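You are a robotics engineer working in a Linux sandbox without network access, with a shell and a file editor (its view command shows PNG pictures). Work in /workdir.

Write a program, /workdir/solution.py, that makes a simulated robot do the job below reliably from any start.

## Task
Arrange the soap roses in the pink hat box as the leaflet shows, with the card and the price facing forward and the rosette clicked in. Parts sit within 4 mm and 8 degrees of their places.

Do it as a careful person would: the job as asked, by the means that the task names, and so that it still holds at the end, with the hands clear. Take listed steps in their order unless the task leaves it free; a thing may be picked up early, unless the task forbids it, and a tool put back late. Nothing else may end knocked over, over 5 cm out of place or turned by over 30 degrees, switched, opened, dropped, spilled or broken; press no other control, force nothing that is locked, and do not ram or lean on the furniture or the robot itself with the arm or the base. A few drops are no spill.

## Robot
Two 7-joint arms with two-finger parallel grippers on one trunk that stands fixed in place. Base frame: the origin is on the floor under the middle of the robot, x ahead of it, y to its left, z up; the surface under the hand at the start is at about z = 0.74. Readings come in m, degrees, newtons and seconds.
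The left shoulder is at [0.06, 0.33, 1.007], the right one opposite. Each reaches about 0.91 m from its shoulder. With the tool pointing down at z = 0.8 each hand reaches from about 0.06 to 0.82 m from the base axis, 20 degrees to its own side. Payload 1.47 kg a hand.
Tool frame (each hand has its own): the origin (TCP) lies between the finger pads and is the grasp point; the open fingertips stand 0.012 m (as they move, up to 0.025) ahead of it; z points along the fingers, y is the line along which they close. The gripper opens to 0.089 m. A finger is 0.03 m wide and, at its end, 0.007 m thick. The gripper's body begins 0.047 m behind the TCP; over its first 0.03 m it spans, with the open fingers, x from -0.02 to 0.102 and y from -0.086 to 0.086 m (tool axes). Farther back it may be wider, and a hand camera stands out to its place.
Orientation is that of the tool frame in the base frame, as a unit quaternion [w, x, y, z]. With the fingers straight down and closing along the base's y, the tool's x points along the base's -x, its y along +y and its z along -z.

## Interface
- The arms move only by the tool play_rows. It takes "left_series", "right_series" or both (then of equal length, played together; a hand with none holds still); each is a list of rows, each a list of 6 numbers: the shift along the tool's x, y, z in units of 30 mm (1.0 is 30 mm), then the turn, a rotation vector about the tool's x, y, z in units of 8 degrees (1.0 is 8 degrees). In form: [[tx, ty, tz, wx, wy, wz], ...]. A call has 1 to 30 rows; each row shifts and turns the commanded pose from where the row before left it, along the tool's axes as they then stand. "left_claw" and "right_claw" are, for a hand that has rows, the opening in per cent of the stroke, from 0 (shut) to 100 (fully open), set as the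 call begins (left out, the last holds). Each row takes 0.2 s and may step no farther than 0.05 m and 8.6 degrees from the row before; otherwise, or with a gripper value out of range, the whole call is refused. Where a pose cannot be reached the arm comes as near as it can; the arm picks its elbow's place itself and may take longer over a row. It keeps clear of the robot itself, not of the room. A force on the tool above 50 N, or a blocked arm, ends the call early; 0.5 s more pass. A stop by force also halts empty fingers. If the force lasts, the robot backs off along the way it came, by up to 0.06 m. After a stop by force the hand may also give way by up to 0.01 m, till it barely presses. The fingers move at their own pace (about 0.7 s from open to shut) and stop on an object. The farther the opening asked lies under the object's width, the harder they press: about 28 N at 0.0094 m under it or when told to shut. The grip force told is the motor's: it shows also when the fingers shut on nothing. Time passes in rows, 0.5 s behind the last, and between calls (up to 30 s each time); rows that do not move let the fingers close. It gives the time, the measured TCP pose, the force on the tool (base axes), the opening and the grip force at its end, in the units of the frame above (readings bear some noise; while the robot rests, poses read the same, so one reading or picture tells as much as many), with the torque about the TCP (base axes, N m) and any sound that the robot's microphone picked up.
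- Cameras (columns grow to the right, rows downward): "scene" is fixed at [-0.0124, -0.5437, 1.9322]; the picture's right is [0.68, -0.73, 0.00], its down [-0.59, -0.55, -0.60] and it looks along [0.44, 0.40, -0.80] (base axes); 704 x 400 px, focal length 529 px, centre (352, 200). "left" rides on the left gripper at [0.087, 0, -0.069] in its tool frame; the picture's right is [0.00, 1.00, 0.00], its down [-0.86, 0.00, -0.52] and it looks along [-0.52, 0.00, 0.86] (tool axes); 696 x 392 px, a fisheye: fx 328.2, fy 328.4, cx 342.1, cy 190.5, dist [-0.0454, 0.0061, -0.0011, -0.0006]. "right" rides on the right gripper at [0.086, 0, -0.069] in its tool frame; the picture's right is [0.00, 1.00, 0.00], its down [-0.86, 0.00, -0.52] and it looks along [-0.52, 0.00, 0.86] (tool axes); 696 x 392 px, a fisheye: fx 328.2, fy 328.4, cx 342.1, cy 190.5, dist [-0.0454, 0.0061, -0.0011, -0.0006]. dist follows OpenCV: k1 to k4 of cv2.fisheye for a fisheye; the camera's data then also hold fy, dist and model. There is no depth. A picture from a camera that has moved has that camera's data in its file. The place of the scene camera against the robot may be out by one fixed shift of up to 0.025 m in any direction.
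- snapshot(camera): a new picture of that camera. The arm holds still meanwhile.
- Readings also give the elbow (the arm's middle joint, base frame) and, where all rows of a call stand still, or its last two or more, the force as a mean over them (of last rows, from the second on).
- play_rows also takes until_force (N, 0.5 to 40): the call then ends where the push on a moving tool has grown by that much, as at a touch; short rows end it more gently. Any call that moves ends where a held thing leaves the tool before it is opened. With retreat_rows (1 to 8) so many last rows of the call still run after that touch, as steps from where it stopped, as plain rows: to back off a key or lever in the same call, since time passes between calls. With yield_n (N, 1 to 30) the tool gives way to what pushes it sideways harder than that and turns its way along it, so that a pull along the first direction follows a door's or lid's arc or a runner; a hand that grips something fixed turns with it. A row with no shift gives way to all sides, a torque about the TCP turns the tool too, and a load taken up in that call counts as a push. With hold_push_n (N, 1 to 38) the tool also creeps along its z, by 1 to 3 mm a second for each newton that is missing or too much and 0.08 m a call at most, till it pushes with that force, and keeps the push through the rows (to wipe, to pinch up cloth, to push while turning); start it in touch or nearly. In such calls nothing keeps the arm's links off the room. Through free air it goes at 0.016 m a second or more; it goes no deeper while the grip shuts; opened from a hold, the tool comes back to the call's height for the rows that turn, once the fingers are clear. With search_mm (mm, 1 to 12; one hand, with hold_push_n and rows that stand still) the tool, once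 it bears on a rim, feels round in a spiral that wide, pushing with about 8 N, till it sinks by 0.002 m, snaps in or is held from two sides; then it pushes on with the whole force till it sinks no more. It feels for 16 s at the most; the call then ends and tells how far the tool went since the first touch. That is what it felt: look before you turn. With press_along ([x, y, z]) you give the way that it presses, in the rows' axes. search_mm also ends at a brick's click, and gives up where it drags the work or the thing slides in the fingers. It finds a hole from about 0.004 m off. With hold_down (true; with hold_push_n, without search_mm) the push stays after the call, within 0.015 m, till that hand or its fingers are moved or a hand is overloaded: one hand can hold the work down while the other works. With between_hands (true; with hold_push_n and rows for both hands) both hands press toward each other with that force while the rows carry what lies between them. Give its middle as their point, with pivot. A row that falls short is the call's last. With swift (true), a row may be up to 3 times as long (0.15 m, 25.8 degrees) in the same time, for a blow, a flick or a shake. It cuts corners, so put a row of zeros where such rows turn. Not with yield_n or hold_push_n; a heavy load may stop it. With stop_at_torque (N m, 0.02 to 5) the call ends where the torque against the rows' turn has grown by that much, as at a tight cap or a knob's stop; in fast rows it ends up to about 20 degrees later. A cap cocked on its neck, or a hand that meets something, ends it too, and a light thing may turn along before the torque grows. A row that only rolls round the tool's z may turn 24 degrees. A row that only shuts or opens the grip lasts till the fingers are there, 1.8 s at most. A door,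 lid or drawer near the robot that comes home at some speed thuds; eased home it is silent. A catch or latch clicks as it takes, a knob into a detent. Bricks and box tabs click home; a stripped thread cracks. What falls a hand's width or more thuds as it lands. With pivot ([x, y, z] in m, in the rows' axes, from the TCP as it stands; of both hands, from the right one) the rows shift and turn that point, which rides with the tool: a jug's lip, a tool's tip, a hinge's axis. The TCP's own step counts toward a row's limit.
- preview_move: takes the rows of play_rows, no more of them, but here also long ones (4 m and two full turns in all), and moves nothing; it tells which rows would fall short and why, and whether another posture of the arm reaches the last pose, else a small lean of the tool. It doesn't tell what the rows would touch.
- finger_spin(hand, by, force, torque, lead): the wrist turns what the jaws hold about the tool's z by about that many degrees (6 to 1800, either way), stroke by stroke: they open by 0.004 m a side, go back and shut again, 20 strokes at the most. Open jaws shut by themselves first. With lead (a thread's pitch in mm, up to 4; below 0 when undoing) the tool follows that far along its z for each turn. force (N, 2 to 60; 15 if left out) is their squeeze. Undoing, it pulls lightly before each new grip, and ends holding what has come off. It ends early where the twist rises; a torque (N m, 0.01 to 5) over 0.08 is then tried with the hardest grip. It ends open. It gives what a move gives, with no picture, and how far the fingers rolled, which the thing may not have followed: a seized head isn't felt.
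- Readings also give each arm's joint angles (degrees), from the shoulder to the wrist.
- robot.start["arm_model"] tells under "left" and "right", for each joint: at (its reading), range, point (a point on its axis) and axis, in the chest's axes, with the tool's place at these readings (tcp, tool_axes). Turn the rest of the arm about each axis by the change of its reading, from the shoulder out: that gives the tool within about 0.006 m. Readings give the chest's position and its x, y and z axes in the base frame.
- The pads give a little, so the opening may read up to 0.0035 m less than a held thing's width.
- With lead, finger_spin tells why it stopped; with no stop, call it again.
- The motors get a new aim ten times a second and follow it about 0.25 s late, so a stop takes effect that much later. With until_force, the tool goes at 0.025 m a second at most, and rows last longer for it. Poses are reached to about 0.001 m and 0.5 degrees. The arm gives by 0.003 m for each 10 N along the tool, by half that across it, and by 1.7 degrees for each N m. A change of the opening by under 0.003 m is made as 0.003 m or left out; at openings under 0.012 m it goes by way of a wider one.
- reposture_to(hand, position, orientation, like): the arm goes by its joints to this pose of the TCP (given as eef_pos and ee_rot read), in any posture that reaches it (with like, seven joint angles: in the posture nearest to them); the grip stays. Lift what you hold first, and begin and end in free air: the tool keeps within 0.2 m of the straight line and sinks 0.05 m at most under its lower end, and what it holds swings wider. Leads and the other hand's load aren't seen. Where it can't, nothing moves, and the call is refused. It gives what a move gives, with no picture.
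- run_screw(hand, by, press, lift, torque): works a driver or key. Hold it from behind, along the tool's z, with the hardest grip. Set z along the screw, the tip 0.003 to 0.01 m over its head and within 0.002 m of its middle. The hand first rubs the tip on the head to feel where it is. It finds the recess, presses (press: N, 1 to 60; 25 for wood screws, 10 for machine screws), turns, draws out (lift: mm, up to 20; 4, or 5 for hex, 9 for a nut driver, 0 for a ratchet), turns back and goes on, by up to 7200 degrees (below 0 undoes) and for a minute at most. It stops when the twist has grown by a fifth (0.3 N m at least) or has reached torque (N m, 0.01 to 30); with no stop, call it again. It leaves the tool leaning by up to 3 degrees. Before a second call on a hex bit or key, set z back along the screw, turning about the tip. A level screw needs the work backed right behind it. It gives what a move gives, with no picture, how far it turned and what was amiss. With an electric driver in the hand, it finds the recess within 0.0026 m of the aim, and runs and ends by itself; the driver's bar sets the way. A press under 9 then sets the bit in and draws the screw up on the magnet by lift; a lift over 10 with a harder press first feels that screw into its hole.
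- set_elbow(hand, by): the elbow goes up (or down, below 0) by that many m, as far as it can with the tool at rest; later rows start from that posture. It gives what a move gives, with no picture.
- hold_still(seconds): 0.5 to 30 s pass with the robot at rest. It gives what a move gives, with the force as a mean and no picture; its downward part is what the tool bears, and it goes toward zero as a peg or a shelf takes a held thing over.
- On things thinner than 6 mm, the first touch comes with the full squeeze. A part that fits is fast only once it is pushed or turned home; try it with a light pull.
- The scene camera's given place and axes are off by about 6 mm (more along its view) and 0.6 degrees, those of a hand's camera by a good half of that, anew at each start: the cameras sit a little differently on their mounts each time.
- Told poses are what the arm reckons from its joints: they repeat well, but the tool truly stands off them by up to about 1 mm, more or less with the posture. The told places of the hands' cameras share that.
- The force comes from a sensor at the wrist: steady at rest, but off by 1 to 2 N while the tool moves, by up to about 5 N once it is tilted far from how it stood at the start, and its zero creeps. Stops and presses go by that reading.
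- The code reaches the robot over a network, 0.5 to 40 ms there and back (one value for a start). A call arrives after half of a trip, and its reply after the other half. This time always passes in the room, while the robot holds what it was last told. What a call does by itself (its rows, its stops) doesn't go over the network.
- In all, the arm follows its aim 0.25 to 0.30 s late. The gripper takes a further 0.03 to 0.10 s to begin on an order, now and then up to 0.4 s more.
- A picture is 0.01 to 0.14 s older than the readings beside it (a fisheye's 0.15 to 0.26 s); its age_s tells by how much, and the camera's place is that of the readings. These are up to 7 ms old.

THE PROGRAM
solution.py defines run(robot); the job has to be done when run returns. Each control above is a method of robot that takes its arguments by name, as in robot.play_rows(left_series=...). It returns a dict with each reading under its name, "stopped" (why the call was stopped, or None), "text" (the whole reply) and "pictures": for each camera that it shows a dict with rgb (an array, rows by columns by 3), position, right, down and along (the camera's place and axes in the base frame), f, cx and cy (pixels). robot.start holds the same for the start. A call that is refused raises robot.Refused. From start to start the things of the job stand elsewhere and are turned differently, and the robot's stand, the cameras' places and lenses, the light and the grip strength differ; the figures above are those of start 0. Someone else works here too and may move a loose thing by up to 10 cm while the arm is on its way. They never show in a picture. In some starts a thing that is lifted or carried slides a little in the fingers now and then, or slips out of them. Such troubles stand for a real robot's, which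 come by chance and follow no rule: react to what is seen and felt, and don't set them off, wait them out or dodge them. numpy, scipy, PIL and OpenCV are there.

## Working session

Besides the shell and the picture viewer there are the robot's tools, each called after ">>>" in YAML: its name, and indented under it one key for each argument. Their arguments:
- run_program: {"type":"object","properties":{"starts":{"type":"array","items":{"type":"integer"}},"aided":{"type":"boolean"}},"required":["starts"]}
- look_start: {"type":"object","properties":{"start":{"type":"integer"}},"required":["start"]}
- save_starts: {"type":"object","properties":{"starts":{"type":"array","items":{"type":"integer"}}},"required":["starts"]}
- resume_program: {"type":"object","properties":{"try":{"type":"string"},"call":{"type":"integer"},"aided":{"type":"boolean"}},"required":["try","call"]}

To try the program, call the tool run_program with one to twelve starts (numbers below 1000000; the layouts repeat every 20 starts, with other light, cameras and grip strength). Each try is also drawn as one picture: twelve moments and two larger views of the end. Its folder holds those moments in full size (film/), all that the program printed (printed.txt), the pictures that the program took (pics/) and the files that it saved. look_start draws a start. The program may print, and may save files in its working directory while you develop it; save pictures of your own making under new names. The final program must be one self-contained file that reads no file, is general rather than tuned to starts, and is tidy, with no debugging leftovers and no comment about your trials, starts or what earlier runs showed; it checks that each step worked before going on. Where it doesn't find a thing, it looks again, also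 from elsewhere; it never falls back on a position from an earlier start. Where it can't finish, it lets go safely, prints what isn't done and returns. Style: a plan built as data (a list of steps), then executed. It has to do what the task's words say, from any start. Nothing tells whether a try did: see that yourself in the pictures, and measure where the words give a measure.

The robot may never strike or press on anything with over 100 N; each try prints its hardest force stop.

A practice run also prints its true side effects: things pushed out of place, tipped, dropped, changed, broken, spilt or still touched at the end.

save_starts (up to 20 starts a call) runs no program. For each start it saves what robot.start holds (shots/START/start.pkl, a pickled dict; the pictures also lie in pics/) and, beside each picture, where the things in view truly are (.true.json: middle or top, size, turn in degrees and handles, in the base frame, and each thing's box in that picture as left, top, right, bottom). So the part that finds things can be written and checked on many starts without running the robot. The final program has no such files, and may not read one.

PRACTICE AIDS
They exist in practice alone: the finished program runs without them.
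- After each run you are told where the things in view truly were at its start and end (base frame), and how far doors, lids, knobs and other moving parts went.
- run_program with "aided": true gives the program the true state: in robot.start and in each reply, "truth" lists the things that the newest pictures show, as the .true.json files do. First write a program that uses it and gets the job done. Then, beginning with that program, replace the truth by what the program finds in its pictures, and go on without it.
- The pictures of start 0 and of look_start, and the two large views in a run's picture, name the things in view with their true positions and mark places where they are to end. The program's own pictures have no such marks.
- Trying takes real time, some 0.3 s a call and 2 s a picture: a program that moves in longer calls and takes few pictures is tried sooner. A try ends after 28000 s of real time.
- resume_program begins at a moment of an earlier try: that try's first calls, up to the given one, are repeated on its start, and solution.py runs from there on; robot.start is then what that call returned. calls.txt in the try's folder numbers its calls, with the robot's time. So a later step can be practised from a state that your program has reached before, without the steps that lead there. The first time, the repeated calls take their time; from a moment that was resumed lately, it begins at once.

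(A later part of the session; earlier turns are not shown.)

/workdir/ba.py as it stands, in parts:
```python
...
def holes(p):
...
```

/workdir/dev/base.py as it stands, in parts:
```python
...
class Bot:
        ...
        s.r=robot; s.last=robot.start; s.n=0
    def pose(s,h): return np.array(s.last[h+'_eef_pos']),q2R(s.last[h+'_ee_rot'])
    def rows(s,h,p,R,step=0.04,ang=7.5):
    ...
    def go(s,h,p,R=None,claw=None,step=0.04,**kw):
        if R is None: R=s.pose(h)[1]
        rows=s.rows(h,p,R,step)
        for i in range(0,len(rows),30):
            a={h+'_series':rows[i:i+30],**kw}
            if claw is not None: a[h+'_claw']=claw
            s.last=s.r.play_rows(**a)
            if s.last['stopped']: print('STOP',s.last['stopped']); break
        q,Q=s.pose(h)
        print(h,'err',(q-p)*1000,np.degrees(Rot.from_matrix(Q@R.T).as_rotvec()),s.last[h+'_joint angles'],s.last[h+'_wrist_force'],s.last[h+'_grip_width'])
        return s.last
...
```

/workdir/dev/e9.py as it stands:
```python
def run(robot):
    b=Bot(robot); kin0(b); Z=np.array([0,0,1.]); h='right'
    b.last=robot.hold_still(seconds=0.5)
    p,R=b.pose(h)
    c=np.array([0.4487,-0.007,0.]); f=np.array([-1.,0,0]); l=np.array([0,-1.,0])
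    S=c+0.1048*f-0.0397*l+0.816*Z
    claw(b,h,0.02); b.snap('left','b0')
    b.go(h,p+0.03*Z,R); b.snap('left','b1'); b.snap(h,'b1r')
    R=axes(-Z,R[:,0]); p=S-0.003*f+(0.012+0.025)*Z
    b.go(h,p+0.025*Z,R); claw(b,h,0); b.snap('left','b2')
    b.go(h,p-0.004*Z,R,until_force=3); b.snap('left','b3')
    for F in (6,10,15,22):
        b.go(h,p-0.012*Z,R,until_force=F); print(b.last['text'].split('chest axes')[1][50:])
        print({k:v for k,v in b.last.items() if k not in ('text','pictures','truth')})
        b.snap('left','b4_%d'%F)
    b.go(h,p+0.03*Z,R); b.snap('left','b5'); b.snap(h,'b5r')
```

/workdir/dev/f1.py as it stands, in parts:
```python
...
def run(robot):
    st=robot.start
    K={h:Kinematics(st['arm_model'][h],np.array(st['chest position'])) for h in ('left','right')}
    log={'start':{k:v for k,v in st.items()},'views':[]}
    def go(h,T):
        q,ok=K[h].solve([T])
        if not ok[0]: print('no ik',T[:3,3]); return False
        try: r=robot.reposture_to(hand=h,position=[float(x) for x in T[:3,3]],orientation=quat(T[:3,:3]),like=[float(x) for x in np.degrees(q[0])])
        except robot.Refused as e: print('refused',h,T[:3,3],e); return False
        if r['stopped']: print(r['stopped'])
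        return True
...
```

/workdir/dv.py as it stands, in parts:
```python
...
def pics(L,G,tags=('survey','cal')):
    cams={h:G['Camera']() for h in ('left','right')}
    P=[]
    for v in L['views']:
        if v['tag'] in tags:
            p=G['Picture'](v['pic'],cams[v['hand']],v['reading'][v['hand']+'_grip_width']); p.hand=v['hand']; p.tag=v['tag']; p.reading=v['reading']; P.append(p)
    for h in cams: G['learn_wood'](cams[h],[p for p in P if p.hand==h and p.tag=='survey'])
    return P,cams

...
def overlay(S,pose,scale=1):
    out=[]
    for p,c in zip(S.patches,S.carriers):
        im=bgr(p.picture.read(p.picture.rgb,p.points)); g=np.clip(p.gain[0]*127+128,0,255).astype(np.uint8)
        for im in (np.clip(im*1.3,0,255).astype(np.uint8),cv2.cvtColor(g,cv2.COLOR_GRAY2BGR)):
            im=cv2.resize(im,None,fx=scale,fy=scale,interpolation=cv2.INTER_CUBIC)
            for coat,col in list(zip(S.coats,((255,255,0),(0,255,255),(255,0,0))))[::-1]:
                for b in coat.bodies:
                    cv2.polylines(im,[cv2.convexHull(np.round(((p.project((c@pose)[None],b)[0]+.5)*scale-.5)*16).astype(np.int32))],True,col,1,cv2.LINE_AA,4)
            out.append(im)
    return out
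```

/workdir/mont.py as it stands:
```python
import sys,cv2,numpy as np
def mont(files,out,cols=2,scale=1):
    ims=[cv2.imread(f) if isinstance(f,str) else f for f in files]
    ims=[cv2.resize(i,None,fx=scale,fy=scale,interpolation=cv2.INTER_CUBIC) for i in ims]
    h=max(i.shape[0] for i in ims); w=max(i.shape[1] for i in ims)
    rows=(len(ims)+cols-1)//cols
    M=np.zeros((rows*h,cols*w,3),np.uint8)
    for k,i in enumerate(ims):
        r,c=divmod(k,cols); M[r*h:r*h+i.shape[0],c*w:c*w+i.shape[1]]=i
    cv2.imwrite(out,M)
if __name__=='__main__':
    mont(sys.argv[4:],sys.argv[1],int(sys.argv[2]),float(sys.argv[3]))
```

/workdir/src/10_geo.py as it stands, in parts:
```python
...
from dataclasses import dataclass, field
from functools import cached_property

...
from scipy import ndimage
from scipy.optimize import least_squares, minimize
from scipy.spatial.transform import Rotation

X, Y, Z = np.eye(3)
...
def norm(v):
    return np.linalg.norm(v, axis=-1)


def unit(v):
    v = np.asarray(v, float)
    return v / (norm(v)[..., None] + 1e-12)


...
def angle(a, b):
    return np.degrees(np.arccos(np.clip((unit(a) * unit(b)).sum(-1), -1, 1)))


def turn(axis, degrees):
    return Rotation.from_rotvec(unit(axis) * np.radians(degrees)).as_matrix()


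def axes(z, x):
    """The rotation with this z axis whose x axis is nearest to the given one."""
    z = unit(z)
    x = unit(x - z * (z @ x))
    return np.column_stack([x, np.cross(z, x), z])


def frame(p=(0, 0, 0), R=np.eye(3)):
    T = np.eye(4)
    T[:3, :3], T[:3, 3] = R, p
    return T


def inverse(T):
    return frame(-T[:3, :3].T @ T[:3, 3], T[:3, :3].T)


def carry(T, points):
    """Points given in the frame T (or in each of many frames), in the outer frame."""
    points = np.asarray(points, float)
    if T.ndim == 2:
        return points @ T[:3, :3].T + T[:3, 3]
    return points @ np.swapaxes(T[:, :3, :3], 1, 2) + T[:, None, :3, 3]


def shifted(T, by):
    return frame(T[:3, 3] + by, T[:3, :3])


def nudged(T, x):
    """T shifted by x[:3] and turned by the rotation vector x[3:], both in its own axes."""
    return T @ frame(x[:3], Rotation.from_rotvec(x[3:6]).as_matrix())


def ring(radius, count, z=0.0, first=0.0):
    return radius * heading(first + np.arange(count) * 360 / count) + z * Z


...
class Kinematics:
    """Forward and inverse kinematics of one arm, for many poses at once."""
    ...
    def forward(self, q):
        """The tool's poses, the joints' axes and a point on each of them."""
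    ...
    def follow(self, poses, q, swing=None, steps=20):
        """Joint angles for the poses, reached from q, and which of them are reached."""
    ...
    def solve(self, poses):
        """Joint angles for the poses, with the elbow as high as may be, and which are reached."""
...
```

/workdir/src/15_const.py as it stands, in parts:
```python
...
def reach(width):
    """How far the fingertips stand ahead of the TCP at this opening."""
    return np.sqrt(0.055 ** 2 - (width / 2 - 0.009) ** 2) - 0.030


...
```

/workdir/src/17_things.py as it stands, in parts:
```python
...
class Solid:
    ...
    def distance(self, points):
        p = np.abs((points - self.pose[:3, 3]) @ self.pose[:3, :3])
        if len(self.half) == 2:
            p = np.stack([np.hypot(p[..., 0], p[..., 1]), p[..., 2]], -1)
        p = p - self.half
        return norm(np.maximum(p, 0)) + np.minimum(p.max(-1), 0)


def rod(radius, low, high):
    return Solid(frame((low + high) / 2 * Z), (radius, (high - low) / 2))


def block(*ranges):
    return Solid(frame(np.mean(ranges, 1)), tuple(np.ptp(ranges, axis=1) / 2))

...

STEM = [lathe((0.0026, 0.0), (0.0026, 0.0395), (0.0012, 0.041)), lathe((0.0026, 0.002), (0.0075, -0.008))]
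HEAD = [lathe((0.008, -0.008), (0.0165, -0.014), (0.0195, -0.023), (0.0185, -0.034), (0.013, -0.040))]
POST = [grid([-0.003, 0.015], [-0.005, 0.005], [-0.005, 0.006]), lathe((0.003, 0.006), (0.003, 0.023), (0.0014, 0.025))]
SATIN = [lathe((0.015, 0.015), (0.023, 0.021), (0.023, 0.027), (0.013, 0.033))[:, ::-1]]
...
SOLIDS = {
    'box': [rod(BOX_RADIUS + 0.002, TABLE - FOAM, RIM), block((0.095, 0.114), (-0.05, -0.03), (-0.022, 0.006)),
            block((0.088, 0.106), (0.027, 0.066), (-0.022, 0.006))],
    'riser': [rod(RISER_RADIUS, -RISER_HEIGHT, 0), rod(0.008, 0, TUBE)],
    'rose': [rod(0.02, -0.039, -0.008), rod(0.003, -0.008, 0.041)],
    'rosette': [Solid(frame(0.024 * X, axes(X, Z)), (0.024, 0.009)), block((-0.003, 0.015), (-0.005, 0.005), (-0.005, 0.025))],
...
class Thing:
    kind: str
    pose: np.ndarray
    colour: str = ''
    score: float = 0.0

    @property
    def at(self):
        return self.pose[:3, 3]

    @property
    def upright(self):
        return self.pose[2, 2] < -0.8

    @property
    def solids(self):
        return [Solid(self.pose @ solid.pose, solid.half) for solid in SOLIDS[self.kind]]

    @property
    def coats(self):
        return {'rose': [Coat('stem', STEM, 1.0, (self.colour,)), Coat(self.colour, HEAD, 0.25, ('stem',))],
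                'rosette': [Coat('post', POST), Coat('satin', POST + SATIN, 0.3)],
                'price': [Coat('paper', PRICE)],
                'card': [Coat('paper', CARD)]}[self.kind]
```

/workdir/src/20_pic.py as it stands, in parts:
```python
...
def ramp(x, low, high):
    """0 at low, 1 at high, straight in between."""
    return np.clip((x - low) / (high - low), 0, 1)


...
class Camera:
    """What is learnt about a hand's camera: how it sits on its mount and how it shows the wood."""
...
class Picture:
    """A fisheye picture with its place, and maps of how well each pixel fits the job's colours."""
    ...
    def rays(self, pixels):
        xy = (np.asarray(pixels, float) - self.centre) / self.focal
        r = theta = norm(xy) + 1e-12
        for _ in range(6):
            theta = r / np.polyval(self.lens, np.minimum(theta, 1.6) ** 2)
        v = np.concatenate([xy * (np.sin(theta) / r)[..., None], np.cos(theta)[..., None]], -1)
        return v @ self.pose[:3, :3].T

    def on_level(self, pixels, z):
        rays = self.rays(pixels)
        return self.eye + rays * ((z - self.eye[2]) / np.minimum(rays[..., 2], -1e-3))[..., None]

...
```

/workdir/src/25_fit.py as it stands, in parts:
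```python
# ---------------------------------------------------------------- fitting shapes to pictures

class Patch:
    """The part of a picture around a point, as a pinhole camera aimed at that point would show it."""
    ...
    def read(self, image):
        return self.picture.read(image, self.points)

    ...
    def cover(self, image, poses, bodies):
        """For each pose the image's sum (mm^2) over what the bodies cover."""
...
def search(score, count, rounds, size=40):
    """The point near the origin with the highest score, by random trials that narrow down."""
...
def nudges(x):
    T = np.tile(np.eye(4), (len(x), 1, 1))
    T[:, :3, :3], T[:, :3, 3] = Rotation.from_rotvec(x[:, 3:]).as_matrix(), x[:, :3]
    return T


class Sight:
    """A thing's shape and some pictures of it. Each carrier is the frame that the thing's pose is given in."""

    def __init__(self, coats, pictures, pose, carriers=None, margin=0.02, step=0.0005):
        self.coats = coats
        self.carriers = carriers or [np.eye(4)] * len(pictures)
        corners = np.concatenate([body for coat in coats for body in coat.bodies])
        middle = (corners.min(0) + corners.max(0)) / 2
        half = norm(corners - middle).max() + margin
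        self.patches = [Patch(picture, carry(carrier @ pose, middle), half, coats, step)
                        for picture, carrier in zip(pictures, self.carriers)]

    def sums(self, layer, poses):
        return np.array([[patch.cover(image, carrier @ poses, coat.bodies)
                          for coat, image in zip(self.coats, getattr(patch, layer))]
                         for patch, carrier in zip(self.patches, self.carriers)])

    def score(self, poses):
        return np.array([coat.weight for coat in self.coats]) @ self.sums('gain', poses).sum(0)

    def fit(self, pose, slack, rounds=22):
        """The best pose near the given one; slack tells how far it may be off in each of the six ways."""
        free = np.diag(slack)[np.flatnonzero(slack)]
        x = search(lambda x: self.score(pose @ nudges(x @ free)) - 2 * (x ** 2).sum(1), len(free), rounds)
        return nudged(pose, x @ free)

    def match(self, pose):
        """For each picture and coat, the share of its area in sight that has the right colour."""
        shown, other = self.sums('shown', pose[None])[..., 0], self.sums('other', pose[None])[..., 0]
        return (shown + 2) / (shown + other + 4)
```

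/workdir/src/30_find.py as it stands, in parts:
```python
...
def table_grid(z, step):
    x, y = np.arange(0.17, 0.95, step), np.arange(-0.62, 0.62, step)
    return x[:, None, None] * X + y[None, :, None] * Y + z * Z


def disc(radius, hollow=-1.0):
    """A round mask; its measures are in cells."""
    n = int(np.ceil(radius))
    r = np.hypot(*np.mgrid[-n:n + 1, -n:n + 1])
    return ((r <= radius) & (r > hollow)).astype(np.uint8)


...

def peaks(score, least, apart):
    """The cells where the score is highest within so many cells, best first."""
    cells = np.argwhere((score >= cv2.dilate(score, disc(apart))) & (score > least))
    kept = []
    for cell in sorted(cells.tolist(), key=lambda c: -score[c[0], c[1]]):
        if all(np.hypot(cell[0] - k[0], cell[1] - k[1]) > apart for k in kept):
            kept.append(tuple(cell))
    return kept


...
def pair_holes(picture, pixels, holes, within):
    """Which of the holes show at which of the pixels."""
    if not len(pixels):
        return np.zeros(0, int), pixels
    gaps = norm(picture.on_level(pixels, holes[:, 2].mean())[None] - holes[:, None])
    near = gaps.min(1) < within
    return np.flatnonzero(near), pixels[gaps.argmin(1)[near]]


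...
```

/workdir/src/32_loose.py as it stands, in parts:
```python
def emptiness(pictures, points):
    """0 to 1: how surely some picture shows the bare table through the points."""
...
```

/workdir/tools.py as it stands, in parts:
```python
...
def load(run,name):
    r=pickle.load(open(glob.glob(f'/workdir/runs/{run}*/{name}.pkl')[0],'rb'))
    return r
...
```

```bash
cd /workdir && grep -h "truth" runs/009_start6/printed.txt | head -20; python - <<'E'
s=open('src/10_geo.py').read()
s=s.replace("from scipy.optimize import least_squares, minimize\n","from scipy.optimize import least_squares\nfrom scipy.spatial.distance import cdist\n")
s=s.replace('''def ring(radius''','''def apart(A, B):
    """The angle in degrees between two frames, or between each of many."""
    return np.degrees(np.arccos(np.clip(((A[..., :3, :3] * B[..., :3, :3]).sum((-1, -2)) - 1) / 2, -1, 1)))


def spins(count):
    return np.array([frame(R=turn(Z, 360 * k / count)) for k in range(count)])


def ring(radius''')
s=s.replace('''def shifted(T, by):
    return frame(T[:3, 3] + by, T[:3, :3])''','''def shifted(T, by):
    T = T.copy()
    T[..., :3, 3] += by
    return T''')
open('src/10_geo.py','w').write(s)

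s=open('src/30_find.py').read()
s=s.replace("def peaks(score, least, apart):","def peaks(score, least, gap):").replace("disc(apart)","disc(gap)").replace("> apart for","> gap for")
s=s.replace("""    gaps = norm(picture.on_level(pixels, holes[:, 2].mean())[None] - holes[:, None])
""","""    gaps = norm(np.cross(picture.rays(pixels)[None], (holes - picture.eye)[:, None]))
""")
open('src/30_find.py','w').write(s)

s=open('src/25_fit.py').read()
a=s.index('class Sight')
s=s[:a]+'''class Sight:
    """A shape and the parts of some pictures where it is expected."""

    def __init__(self, coats, pictures, pose, margin=0.02, step=0.0005):
        self.coats = coats
        corners = np.concatenate([body for coat in coats for body in coat.bodies])
        middle = (corners.min(0) + corners.max(0)) / 2
        half = norm(corners - middle).max() + margin
        self.patches = [Patch(picture, carry(pose, middle), half, coats, step) for picture in pictures]

    def sums(self, layer, poses):
        return np.array([[patch.cover(image, poses, coat.bodies) for coat, image in zip(self.coats, getattr(patch, layer))]
                         for patch in self.patches])

    def score(self, poses):
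        return np.array([coat.weight for coat in self.coats]) @ self.sums('gain', poses).sum(0)

    def fit(self, pose, slack, about=None, rounds=22):
        """The best pose near the given one; slack tells how far it may be off along and about the axes of a frame."""
        about = pose if about is None else about
        free, inner = np.diag(slack)[np.flatnonzero(slack)], inverse(about) @ pose
        x = search(lambda x: self.score(about @ nudges(x @ free) @ inner) - 2 * (x ** 2).sum(1), len(free), rounds)
        return nudged(about, x @ free) @ inner

    def match(self, pose):
        """For each picture and coat, the share of its area in sight that has the right colour."""
        shown, other = self.sums('shown', pose[None])[..., 0], self.sums('other', pose[None])[..., 0]
        return (shown + 2) / (shown + other + 4)
'''
open('src/25_fit.py','w').write(s)

s=open('dv.py').read()
s=s.replace("for p,c in zip(S.patches,S.carriers):","for p in S.patches:").replace("(c@pose)[None]","pose[None]")
open('dv.py','w').write(s)

s=open('src/17_things.py').read()
s=s.replace('''        return norm(np.maximum(p, 0)) + np.minimum(p.max(-1), 0)
''','''        return norm(np.maximum(p, 0)) + np.minimum(p.max(-1), 0)

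    def balls(self, pose):
        """Spheres that fill it, in the frame in which its thing has this pose."""
        half = np.r_[self.half[0], self.half][-3:]
        radius = max(half.min(), 0.005)
        filling = balls(radius, *[np.linspace(-1, 1, int(np.ceil(h / radius))) * max(h - radius, 0) for h in half])
        return carry_balls(pose @ self.pose, filling)
''')
s=s.replace('''

STEM = [''','''

def carry_balls(T, spheres):
    return np.c_[carry(T, spheres[:, :3]), spheres[:, 3]]


STEM = [''')
s=s.replace("""    score: float = 0.0

""","""    score: float = 0.0
    place: object = None
    failures: int = 0

""")
s=s.replace("""        return self.pose[2, 2] < -0.8
""","""        return self.kind == 'riser' or self.pose[2, 2] < -0.8

    @property
    def name(self):
        return f'{self.colour} {self.kind}'.strip()
""")
open('src/17_things.py','w').write(s)
E
cat > src/40_scene.py <<'E'
# ---------------------------------------------------------------- the bench

CELL, WALL, FAR = 0.006, 0.6, 0.08


class Scene:
    """The known things, and the heights of all the rest on the bench."""

    def __init__(self):
        self.things = []
        self.floor = table_grid(TABLE, CELL)
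        self.set_heights(np.clip(1.8 * (self.floor[..., 0] - 0.76), 0.13, 0.3))

    def set_heights(self, heights):
        free = np.arange(68) * CELL >= (heights * (self.floor[..., 0] > 0.25))[..., None]
        self.field = ((ndimage.distance_transform_edt(free) - 0.5) * CELL).astype(np.float32)

    def learn_heights(self, pictures):
        """Carves away what shows bare table; tall things are taken to lean back like the leaflet."""
        solid = emptiness(pictures, self.floor + 0.008 * Z) < 0.7
        for part in [part for thing in self.things for part in thing.solids]:
            solid &= part.distance(self.floor + (part.pose[2, 3] - TABLE) * Z) > 0.014
        solid[:, self.floor[0, :, 1] > WALL - 0.03] = False
        solid = ndimage.binary_opening(solid, np.ones((3, 3)))
        labels, count = ndimage.label(solid)
        heights = np.zeros(solid.shape)
        for z in np.arange(0.016, 0.2, 0.008):
            heights[solid] = z
            solid[solid] = emptiness(pictures, self.floor[solid] + z * Z) < 0.7
        heights = ndimage.grey_closing(np.minimum(heights, 0.11), 5)
        for label in np.unique(labels[solid]):
            if (solid & (labels == label)).sum() > 30:
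                behind = np.cumsum(np.maximum.accumulate(labels == label, 0), 0) * CELL
                heights = np.maximum(heights, np.minimum(1.8 * behind, 0.3))
        self.set_heights(heights)

    def distance(self, points, ignore=()):
        """How far each point is from everything but the ignored things, as far as that is near."""
        cells = (points - self.floor[0, 0]).T / CELL
        gaps = np.min([ndimage.map_coordinates(self.field, cells, order=1, mode='nearest'),
                       points[:, 2] - TABLE, WALL - points[:, 1]], 0)
        for part in [part for thing in self.things if thing not in ignore for part in thing.solids]:
            near = np.flatnonzero(cdist(points, part.pose[None, :3, 3])[:, 0] < norm(np.array(part.half)) + FAR)
            gaps[near] = np.minimum(gaps[near], part.distance(points[near]))
        return gaps
E
cat > src/50_arm.py <<'E'
# ---------------------------------------------------------------- the arms

class Mishap(Exception):
    """Something went wrong that looking again and another try may mend."""


def gripper_balls(width):
    pad, tip = width / 2, reach(width)
    finger = np.r_[balls(0.0035, [-0.0125, -0.004, 0.004, 0.0125], [pad + 0.0035], [tip - 0.0035, tip - 0.011]),
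                   balls(0.0065, [-0.0095, 0, 0.0095], [pad + 0.0065], tip - np.array([0.018, 0.028, 0.038])),
                   balls(0.012, [0], [pad + 0.014], [tip - 0.05]), balls(0.012, [0], [pad + 0.04], [tip - 0.07])]
    return np.r_[finger, finger * [1, -1, 1, 1], balls(0.028, [0], [-0.028, 0, 0.028], [-0.075]),
                 balls(0.022, [0.055, 0.092], [0], [-0.08]), balls(0.025, [-0.038], [0], [-0.1]),
                 balls(0.043, [0], [0], [-0.12, -0.16, -0.2, -0.24])]


@dataclass
class Move:
    """A way for the tool: its poses, the joint angles at the first, how awkward it is and which option it was."""
    poses: np.ndarray
    q: np.ndarray
    cost: float
    option: int


class Arm:
    def __init__(self, robot, name, scene):
        self.robot, self.name, self.scene = robot, name, scene
        self.side = 1 if name == 'left' else -1
        self.kinematics = Kinematics(robot.start['arm_model'][name], np.array(robot.start['chest position']))
        self.camera = Camera()
        self.other = self.load = self.held_at = None
        self.heard = ''
        self.note(robot.start)
        self.aim, self.asked = self.pose, STROKE
        self.rest = frame([0.3, 0.44 * self.side, 1.08], axes(-Z, X))

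    def note(self, reply):
        w, *v = reply[self.name + '_ee_rot']
        self.pose = frame(reply[self.name + '_eef_pos'], Rotation.from_quat([*v, w]).as_matrix())
        self.q = np.radians(reply[self.name + '_joint angles'])
        self.width = reply[self.name + '_grip_width']
        self.heard = str(reply.get('heard') or '')
        if self.load:
            self.load.pose = self.pose @ self.held_at
            if 'left the tool' in (reply.get('stopped') or ''):
                self.lose()
        return reply.get('stopped')

    def hold(self, thing):
        self.load, self.held_at = thing, inverse(self.pose) @ thing.pose

    def lose(self):
        thing, self.load, self.aim = self.load, None, self.pose
        raise Mishap(f'the {thing.name} slipped out of the fingers')

    # ---- clearance

    def balls(self, width=None, loaded=True):
        spheres = [gripper_balls(self.width if width is None else width)]
        if loaded and self.load:
            spheres += [part.balls(self.held_at) for part in SOLIDS[self.load.kind]]
        return np.concatenate(spheres)

    def links(self, q):
        joints = self.kinematics.forward(q)[2]
        share = np.linspace(0, 1, 6)[:, None]
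        return np.concatenate([joints[:, None, a] * (1 - share) + joints[:, None, b] * share for a, b in ((3, 4), (4, 5))], 1)

    def distance(self, points, ignore=()):
        """How far the points are from the bench's things and the other arm."""
        flat, other = points.reshape(-1, 3), self.other
        spheres = np.r_[carry_balls(other.pose, other.balls(loaded=other.load not in ignore and other.load not in self.scene.things)),
                        np.c_[other.links(other.q[None])[0], [0.055] * 12]]
        gaps = self.scene.distance(flat, (*ignore, self.load))
        near = np.flatnonzero(cdist(flat, spheres[::8, :3]).min(1) < 0.25)
        gaps[near] = np.minimum(gaps[near], (cdist(flat[near], spheres[:, :3]) - spheres[:, 3]).min(1, initial=1))
        return gaps.reshape(points.shape[:-1])

    def clearance(self, poses, spheres, ignore=()):
        return (self.distance(carry(poses, spheres[:, :3]), ignore) - spheres[:, 3]).min(1)

    def link_clearance(self, q):
        return self.distance(self.links(q)).min(1) - 0.05

    # ---- planning

    def choose(self, paths, costs, needs, near=None, ignore=()):
        """The least awkward of the paths that the arm can follow; needs gives each pose's spheres and least clearance."""
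        near = self.q if near is None else near
        order = np.argsort(costs)[:700]
        room = np.min([self.clearance(paths[order, k], spheres, ignore) - least for k, (spheres, least) in enumerate(needs)], 0)
        costs = costs.copy()
        costs[order] += 1.5 * ramp(room, 0.008, 0)
        order = sorted(order[room > 0], key=costs.__getitem__)
        best = None
        for batch in (order[k:k + 60] for k in range(0, len(order), 60)):
            if best and best.cost < costs[batch[0]] + 0.6:
                break
            first, reached = self.kinematics.solve(paths[batch, 0])
            batch, first = np.array(batch)[reached], first[reached]
            if not len(batch):
                continue
            q, strain = first, 0
            for poses in paths[batch].swapaxes(0, 1):
                q, reached = self.kinematics.follow(poses, q, steps=8)
                ends = ramp(np.minimum(q - self.kinematics.low, self.kinematics.high - q), 0.3, 0).sum(1)
                strain = np.maximum(strain, np.where(reached & (self.link_clearance(q) > 0.005), ends, np.inf))
            total = costs[batch] + strain + 0.15 * np.abs(first - near).max(1) + 0.3 * np.abs(first[:, 2])
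            k = total.argmin()
            if total[k] < (best.cost if best else np.inf):
                best = Move(paths[batch[k]], first[k], total[k], batch[k])
        return best

    def sweep(self, start, end):
        """The joint angles and the tool's poses on the straight way between two postures."""
        q = np.linspace(start, end, 3 + int(np.abs(end - start).max() / 0.06))
        return q, self.kinematics.forward(q)[0]

    def routes(self, goal):
        """Lists of postures that lead to the goal through free air, the shortest first."""
        spheres = self.balls(max(self.width, self.asked))

        def room(start, end):
            q, poses = self.sweep(start, end)
            return np.minimum(self.clearance(poses, spheres), self.link_clearance(q) + 0.01)

        def above(q):
            pose = self.kinematics.forward(q[None])[0][0]
            back = unit((self.kinematics.shoulder - pose[:3, 3]) * [1, 1, 0])
            lifts = [0.06 * Z, 0.14 * Z, 0.08 * Z + 0.06 * back, 0.16 * Z + 0.12 * back]
            raised, reached = self.kinematics.follow(np.array([shifted(pose, lift) for lift in lifts]), np.tile(q, (4, 1)))
            return [[]] + [[q] for q in raised[reached]]

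        least = min(0.018, room(self.q, self.q)[0] - 0.001, room(goal, goal)[0] - 0.001)
        if room(self.q, goal).min() > least:
            yield [goal]
        between = self.kinematics.solve([shifted(self.rest, [0.05, -self.side * y, 0.04]) for y in (0, 0.2)])[0]
        between[:, 6] = (self.q[6] + goal[6]) / 2
        ways = [[self.q, *a, *b, *c, goal] for a, b, c in itertools.product(above(self.q), [[], *between[:, None]], above(goal))]
        clear = {}
        for way in sorted(ways[1:], key=lambda way: (norm(np.diff(way, axis=0)) + 0.2).sum()):
            for leg in zip(way, way[1:]):
                key = np.r_[leg].tobytes()
                if key not in clear:
                    clear[key] = room(*leg).min() > least
                if not clear[key]:
                    break
            else:
                yield way[1:]

    # ---- moving

    def swing(self, goal, pose=None):
        """Goes by the joints, in pieces that keep near to a straight line."""
        q, poses = self.sweep(self.q, goal)
        way = poses[:, :3, 3]
        if norm(way - np.linspace(way[0], way[-1], len(way))).max() > 0.14 or way[:, 2].min() < min(way[[0, -1], 2]) - 0.035:
            self.swing(q[len(q) // 2])
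            return self.swing(goal, pose)
        pose = poses[-1] if pose is None else pose
        x, y, z, w = Rotation.from_matrix(pose[:3, :3]).as_quat().tolist()
        stopped = self.note(self.robot.reposture_to(hand=self.name, position=pose[:3, 3].tolist(), orientation=[w, x, y, z],
                                                    like=np.degrees(goal).tolist()))
        self.settle_aim(pose, stopped)
        if stopped:
            raise Mishap(f'the {self.name} arm was stopped on its way: {stopped}')

    def travel(self, move):
        """Takes the tool through free air to where the move begins."""
        pose = move.poses[0]
        if norm(pose[:3, 3] - self.aim[:3, 3]) < 0.025 and apart(pose, self.aim) < 15 and abs(move.q[6] - self.q[6]) < 1:
            self.slide(pose)
            return
        for way in itertools.islice(self.routes(move.q), 5):
            start = self.q
            try:
                for q in way[:-1]:
                    self.swing(q)
                return self.swing(move.q, pose)
            except self.robot.Refused:
                if np.abs(self.q - start).max() > 0.02:
                    break
        raise Mishap(f'the {self.name} arm found no free way')

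    def go(self, pose):
        q, reached = self.kinematics.solve(pose)
        if not reached[0]:
            raise Mishap(f'the {self.name} arm cannot reach a pose')
        self.travel(Move(pose[None], q[0], 0, 0))

    def park(self):
        if norm(self.pose[:3, 3] - self.rest[:3, 3]) > 0.01:
            self.go(self.rest)

    def settle_aim(self, target, stopped):
        """Rows start from the commanded pose; that is the measured one once a move has fallen short."""
        short = stopped or norm(self.pose[:3, 3] - target[:3, 3]) > 0.003 or apart(self.pose, target) > 2
        self.aim = self.pose if short else target

    def slide(self, target, guard=None):
        """Moves the tool in a straight line, till a touch if guarded; gives how far short of the target it ends."""
        step = inverse(self.aim) @ target
        twist = Rotation.from_matrix(step[:3, :3]).as_rotvec()
        count = 1 + int(max(norm(step[:3, 3]) / 0.025, np.degrees(norm(twist)) / 7))
        shifts = Rotation.from_rotvec(np.outer(np.arange(count), -twist / count)).apply(step[:3, 3] / count)
        rows = np.c_[shifts / 0.03, np.tile(np.degrees(twist) / count / 8, (count, 1))]
        options = {'until_force': guard} if guard else {}
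        self.settle_aim(target, self.note(self.robot.play_rows(**{self.name + '_series': rows.tolist()}, **options)))
        return norm(self.pose[:3, 3] - target[:3, 3])

    def claw(self, width):
        if width != self.asked:
            self.asked = width
            self.note(self.robot.play_rows(**{self.name + '_series': [[0] * 6], self.name + '_claw': 100 * width / STROKE}))

    def let_go(self, width):
        self.load = None
        self.claw(width)

    def look(self):
        self.note(self.robot.hold_still(seconds=0.5))
        return Picture(self.robot.snapshot(camera=self.name)['pictures'][self.name], self.camera, self.width)
E
```

```text
(no output)
```

```bash
cd /workdir && python - <<'E'
s=open('src/50_arm.py').read()
s=s.replace("""        spheres = np.r_[carry_balls(other.pose, other.balls(loaded=other.load not in ignore and other.load not in self.scene.things)),
                        np.c_[other.links(other.q[None])[0], [0.055] * 12]]
""","""        spheres = np.r_[carry_balls(other.pose, gripper_balls(other.width)), np.c_[other.links(other.q[None])[0], [0.055] * 12]]
""")
s=s.replace('''    def balls(self, width=None, loaded=True):
        spheres = [gripper_balls(self.width if width is None else width)]
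        if loaded and self.load:
            spheres += [part.balls(self.held_at) for part in SOLIDS[self.load.kind]]
        return np.concatenate(spheres)
''','''    def balls(self):
        """Spheres that fill the gripper and its load, in the tool frame."""
        load = [part.balls(self.held_at) for part in SOLIDS[self.load.kind]] if self.load else []
        return np.concatenate([gripper_balls(self.width), *load])
''')
s=s.replace("self.balls(max(self.width, self.asked))","self.balls()")
s+='''
    def view(self, target, wishes, like=None, ignore=(), distance=0.17):
        """A picture of the target, taken as nearly along one of the wished directions as may be."""
        pose, q = (like.poses[0], like.q) if like else (self.pose, self.q)
        ways, tools = vantages()
        ranges = np.repeat([distance, distance + 0.05], len(ways))
        ways = np.r_[ways, ways]
        tools = shifted(np.r_[tools, tools], target - ranges[:, None] * ways)
        hidden = self.distance(target - np.arange(0.035, 0.15, 0.012)[:, None] * ways[:, None], ignore).min(1)
        costs = (angle(ways[:, None], np.array(wishes)).min(1) / 22) ** 2 + apart(tools, pose) / 100 \\
            + 10 * (ranges - distance) + 3 * ramp(hidden, 0.012, 0) + np.maximum(-tools[:, 0, 2], 0)
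        move = self.choose(tools[:, None], costs, [(self.balls(), 0.015)], q)
        if move is None:
            raise Mishap(f'the {self.name} hand found no place to look from')
        self.travel(move)
        return self.look()
'''
s=s.replace('''@dataclass
class Move:''','''@cache
def vantages():
    """Directions to look along, and for each the tool's pose with the camera at the origin."""
    ways = np.concatenate([unit(ring(np.sin(a), n, -np.cos(a))) for a, n in zip(np.radians([0, 17, 33, 48, 63, 80]), [1, 6, 12, 12, 12, 12])])
    aimed = frame(R=turn(X, -10)) @ inverse(CAMERA)
    return np.repeat(ways, 12, 0), np.concatenate([frame(R=axes(way, Y + 0.1 * X)) @ spins(12) @ aimed for way in ways])


@dataclass
class Move:''')
open('src/50_arm.py','w').write(s)
s=open('src/10_geo.py').read()
s=s.replace("import cached_property","import cache, cached_property")
open('src/10_geo.py','w').write(s)
E
cat dev/e4.py | head -30; grep -h "claw" runs/00[6-9]*/printed.txt runs/01[01]*/printed.txt | cut -c1-60 | head -50; python -c "
import pickle
for k in ('c1','c2','c3','p2','p3'):
    for t in pickle.load(open(f'runs/009_start6/{k}.pkl','rb'))['truth']:
        if 'rose' not in t['name'] or 'rosette' in t['name']: print(k,t)
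" | cut -c1-250
```

```text
def tips(w): return 0.012+0.055*np.sqrt(1-((w/2-0.009)/0.055)**2)-0.042
def T(b,name): return [t for t in b.last['truth'] if t['name']==name]
def claw(b,h,w):
    b.last=b.r.play_rows(**{h+'_series':[[0]*6],h+'_claw':w/0.089*100}); print('claw',w,b.last[h+'_grip_width'],b.last[h+'_grasp_force'],b.last[h+'_wrist_force'])
def run(robot):
    b=Bot(robot); b.kin()
    b.travel('left',[0.35,0.42,1.05],DOWN)
    c=np.array([0.399,-0.0067,0.811]); a=-11.65
    R=rz(a)@DOWN
    b.travel('right',c+[0,0,0.12],R); claw(b,'right',0.05)
    b.go('right',c+[0,0,0.05],R)
    b.go('right',c+[0,0,0.0265],R,until_force=5)
    claw(b,'right',0)
    b.go('right',c+[0,0,0.0365],R,step=0.005)
    r=robot.hold_still(seconds=1); print(r['right_wrist_force'],r['right_moment'])
    b.snap('right','g0')
    b.go('right',c+[0.03,0,0.0365],rz(-90)@DOWN)
    b.go('right',c+[0.05,0,0.0365],rz(-180)@DOWN)
    b.go('right',c+[0.05,0,0.024],rz(-180)@DOWN,until_force=3)
    claw(b,'right',0.05)
    b.go('right',c+[0.05,0,0.1],rz(-180)@DOWN)
    # riser
    p=np.array([0.3995,-0.3745,0.77]); R=rz(32.3-144)@DOWN
    b.travel('right',p+[0,0,0.15],R); claw(b,'right',0.035)
    b.go('right',p+[0,0,0.03],R)
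    claw(b,'right',0)
    b.go('right',p+[0,0,0.2],R)
    r=robot.hold_still(seconds=1); print(r['right_wrist_force'],r['right_moment'])
    b.snap('right','g1')
    # underside seen by left
claw 0.05 0.0499 0.1 [0.1, 0.2, 0.1]
claw 0 0.0341 27.8 [1.2, -1.6, 3.0]
claw 0.05 0.0497 0.1 [0.3, 0.1, 0.1]
claw 0.035 0.0343 0.0 [0.2, 0.0, 0.1]
claw 0 0.0127 27.2 [-0.1, 0.3, 0.1]
claw 0.04 0.04 0.1 [-0.1, 0.0, 0.2]
claw 0.089 0.0889 0.0 [0.4, 0.0, 0.2]
claw 0.04 0.0403 0.0 [0.1, 0.1, 0.1]
claw 0.056 0.0559 0.0 [0.1, 0.0, -0.2]
claw 0.034 0.04 16.4 [0.0, 0.0, -0.1]
claw 0.03 0.04 27.4 [0.0, -0.2, -0.2]
claw 0.05 0.0497 0.3 [0.2, 0.0, 0.0]
claw 0.025 0.0247 0.0 [0.0, -0.1, -0.1]
claw 0 0.0 4.6 [-1.2, 0.6, 11.9]
claw 0.06 0.0603 0.0 [0.9, -1.0, 0.4]
claw 0.03 0.0304 0.1 [1.0, -1.5, 0.5]
claw 0.03 0.0299 0.3 [0.3, 0.1, -1.7]
claw 0.025 0.0247 0.2 [0.2, -0.3, 0.0]
claw 0 0.0047 25.9 [0.2, -0.1, -0.1]
claw 0.06 0.0603 0.0 [1.0, -1.4, 0.6]
claw 0.034 0.04 15.5 [1.3, -1.3, 0.6]
claw 0.03 0.0299 0.1 [0.1, 0.0, -2.0]
claw 0.048 0.0481 0.1 [0.4, 0.0, 0.3]
claw 0.03 0.0299 0.2 [0.2, 0.2, -0.1]
claw 0.048 0.0481 0.0 [0.3, 0.3, 0.0]
claw 0.03 0.0304 0.2 [0.1, 0.1, 2.3]
claw 0.048 0.0481 0.0 [0.3, 0.1, -0.2]
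claw 0.03 0.0304 13.6 [0.3, -0.1, 5.4]
claw 0.048 0.0481 0.1 [0.0, 0.1, -0.3]
claw 0.03 0.04 23.7 [-0.5, 1.6, 0.8]
claw 0.048 0.0476 0.1 [0.0, 0.5, 0.2]
claw 0.03 0.0395 24.4 [0.4, -0.2, 0.4]
claw 0.048 0.0484 0.1 [0.3, 0.1, 0.2]
claw 0.048 0.0481 0.0 [0.0, 0.2, -0.2]
claw 0.016 0.0161 0.1 [0.3, 0.0, 0.1]
claw 0 0.0016 24.1 [1.2, 0.3, 0.5]
claw 0.012 0.012 0.1 [0.3, 0.4, 0.1]
claw 0.016 0.0161 0.0 [0.2, 0.6, 0.1]
claw 0 0.0021 24.1 [-0.6, 0.5, 0.7]
claw 0.012 0.012 0.1 [0.4, 0.2, 0.1]
claw 0.089 0.0889 0.1 [0.1, 0.4, -0.2]
claw 0.025 0.0252 0.1 [-0.3, 0.4, 0.2]
claw 0 0.0065 27.6 [0.3, 1.4, 1.6]
claw 0.025 0.0247 0.1 [0.4, -0.3, 0.3]
claw 0 0.0065 27.4 [4.0, -1.8, 4.4]
claw 0.02 0.02 0.2 [0.7, 0.1, 3.2]
claw 0 0.0 22.3 [0.1, 0.3, 0.3]
c1 {'name': 'pink hat box', 'centre': [0.442, -0.007, 0.781], 'size': [0.197, 0.211, 0.082], 'yaw': -90.0, 'tilt': 0, 'foot_top_z': [0.74, 0.822]}
c1 {'name': 'green foam riser', 'centre': [0.449, -0.007, 0.839], 'size': [0.103, 0.104, 0.058], 'yaw': -162.0, 'tilt': 0, 'foot_top_z': [0.81, 0.868]}
c2 {'name': 'pink hat box', 'centre': [0.442, -0.007, 0.781], 'size': [0.197, 0.211, 0.082], 'yaw': -90.0, 'tilt': 0, 'foot_top_z': [0.74, 0.822]}
c2 {'name': 'green foam riser', 'centre': [0.449, -0.007, 0.839], 'size': [0.103, 0.104, 0.058], 'yaw': -162.0, 'tilt': 0, 'foot_top_z': [0.81, 0.868]}
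c3 {'name': 'pink hat box', 'centre': [0.442, -0.007, 0.781], 'size': [0.197, 0.211, 0.082], 'yaw': -90.0, 'tilt': 0, 'foot_top_z': [0.74, 0.822]}
c3 {'name': 'green foam riser', 'centre': [0.448, -0.007, 0.839], 'size': [0.103, 0.104, 0.058], 'yaw': -162.0, 'tilt': 0, 'foot_top_z': [0.81, 0.868]}
p2 {'name': 'pink hat box', 'centre': [0.441, -0.007, 0.781], 'size': [0.197, 0.211, 0.082], 'yaw': -90.0, 'tilt': 0, 'foot_top_z': [0.74, 0.822]}
p2 {'name': 'green foam riser', 'centre': [0.448, -0.007, 0.839], 'size': [0.103, 0.104, 0.058], 'yaw': -162.0, 'tilt': 0, 'foot_top_z': [0.81, 0.868]}
p3 {'name': 'pink hat box', 'centre': [0.442, -0.007, 0.781], 'size': [0.197, 0.211, 0.082], 'yaw': -90.0, 'tilt': 0, 'foot_top_z': [0.74, 0.822]}
p3 {'name': 'green foam riser', 'centre': [0.449, -0.007, 0.839], 'size': [0.103, 0.104, 0.058], 'yaw': -162.0, 'tilt': 0, 'foot_top_z': [0.81, 0.868]}
```

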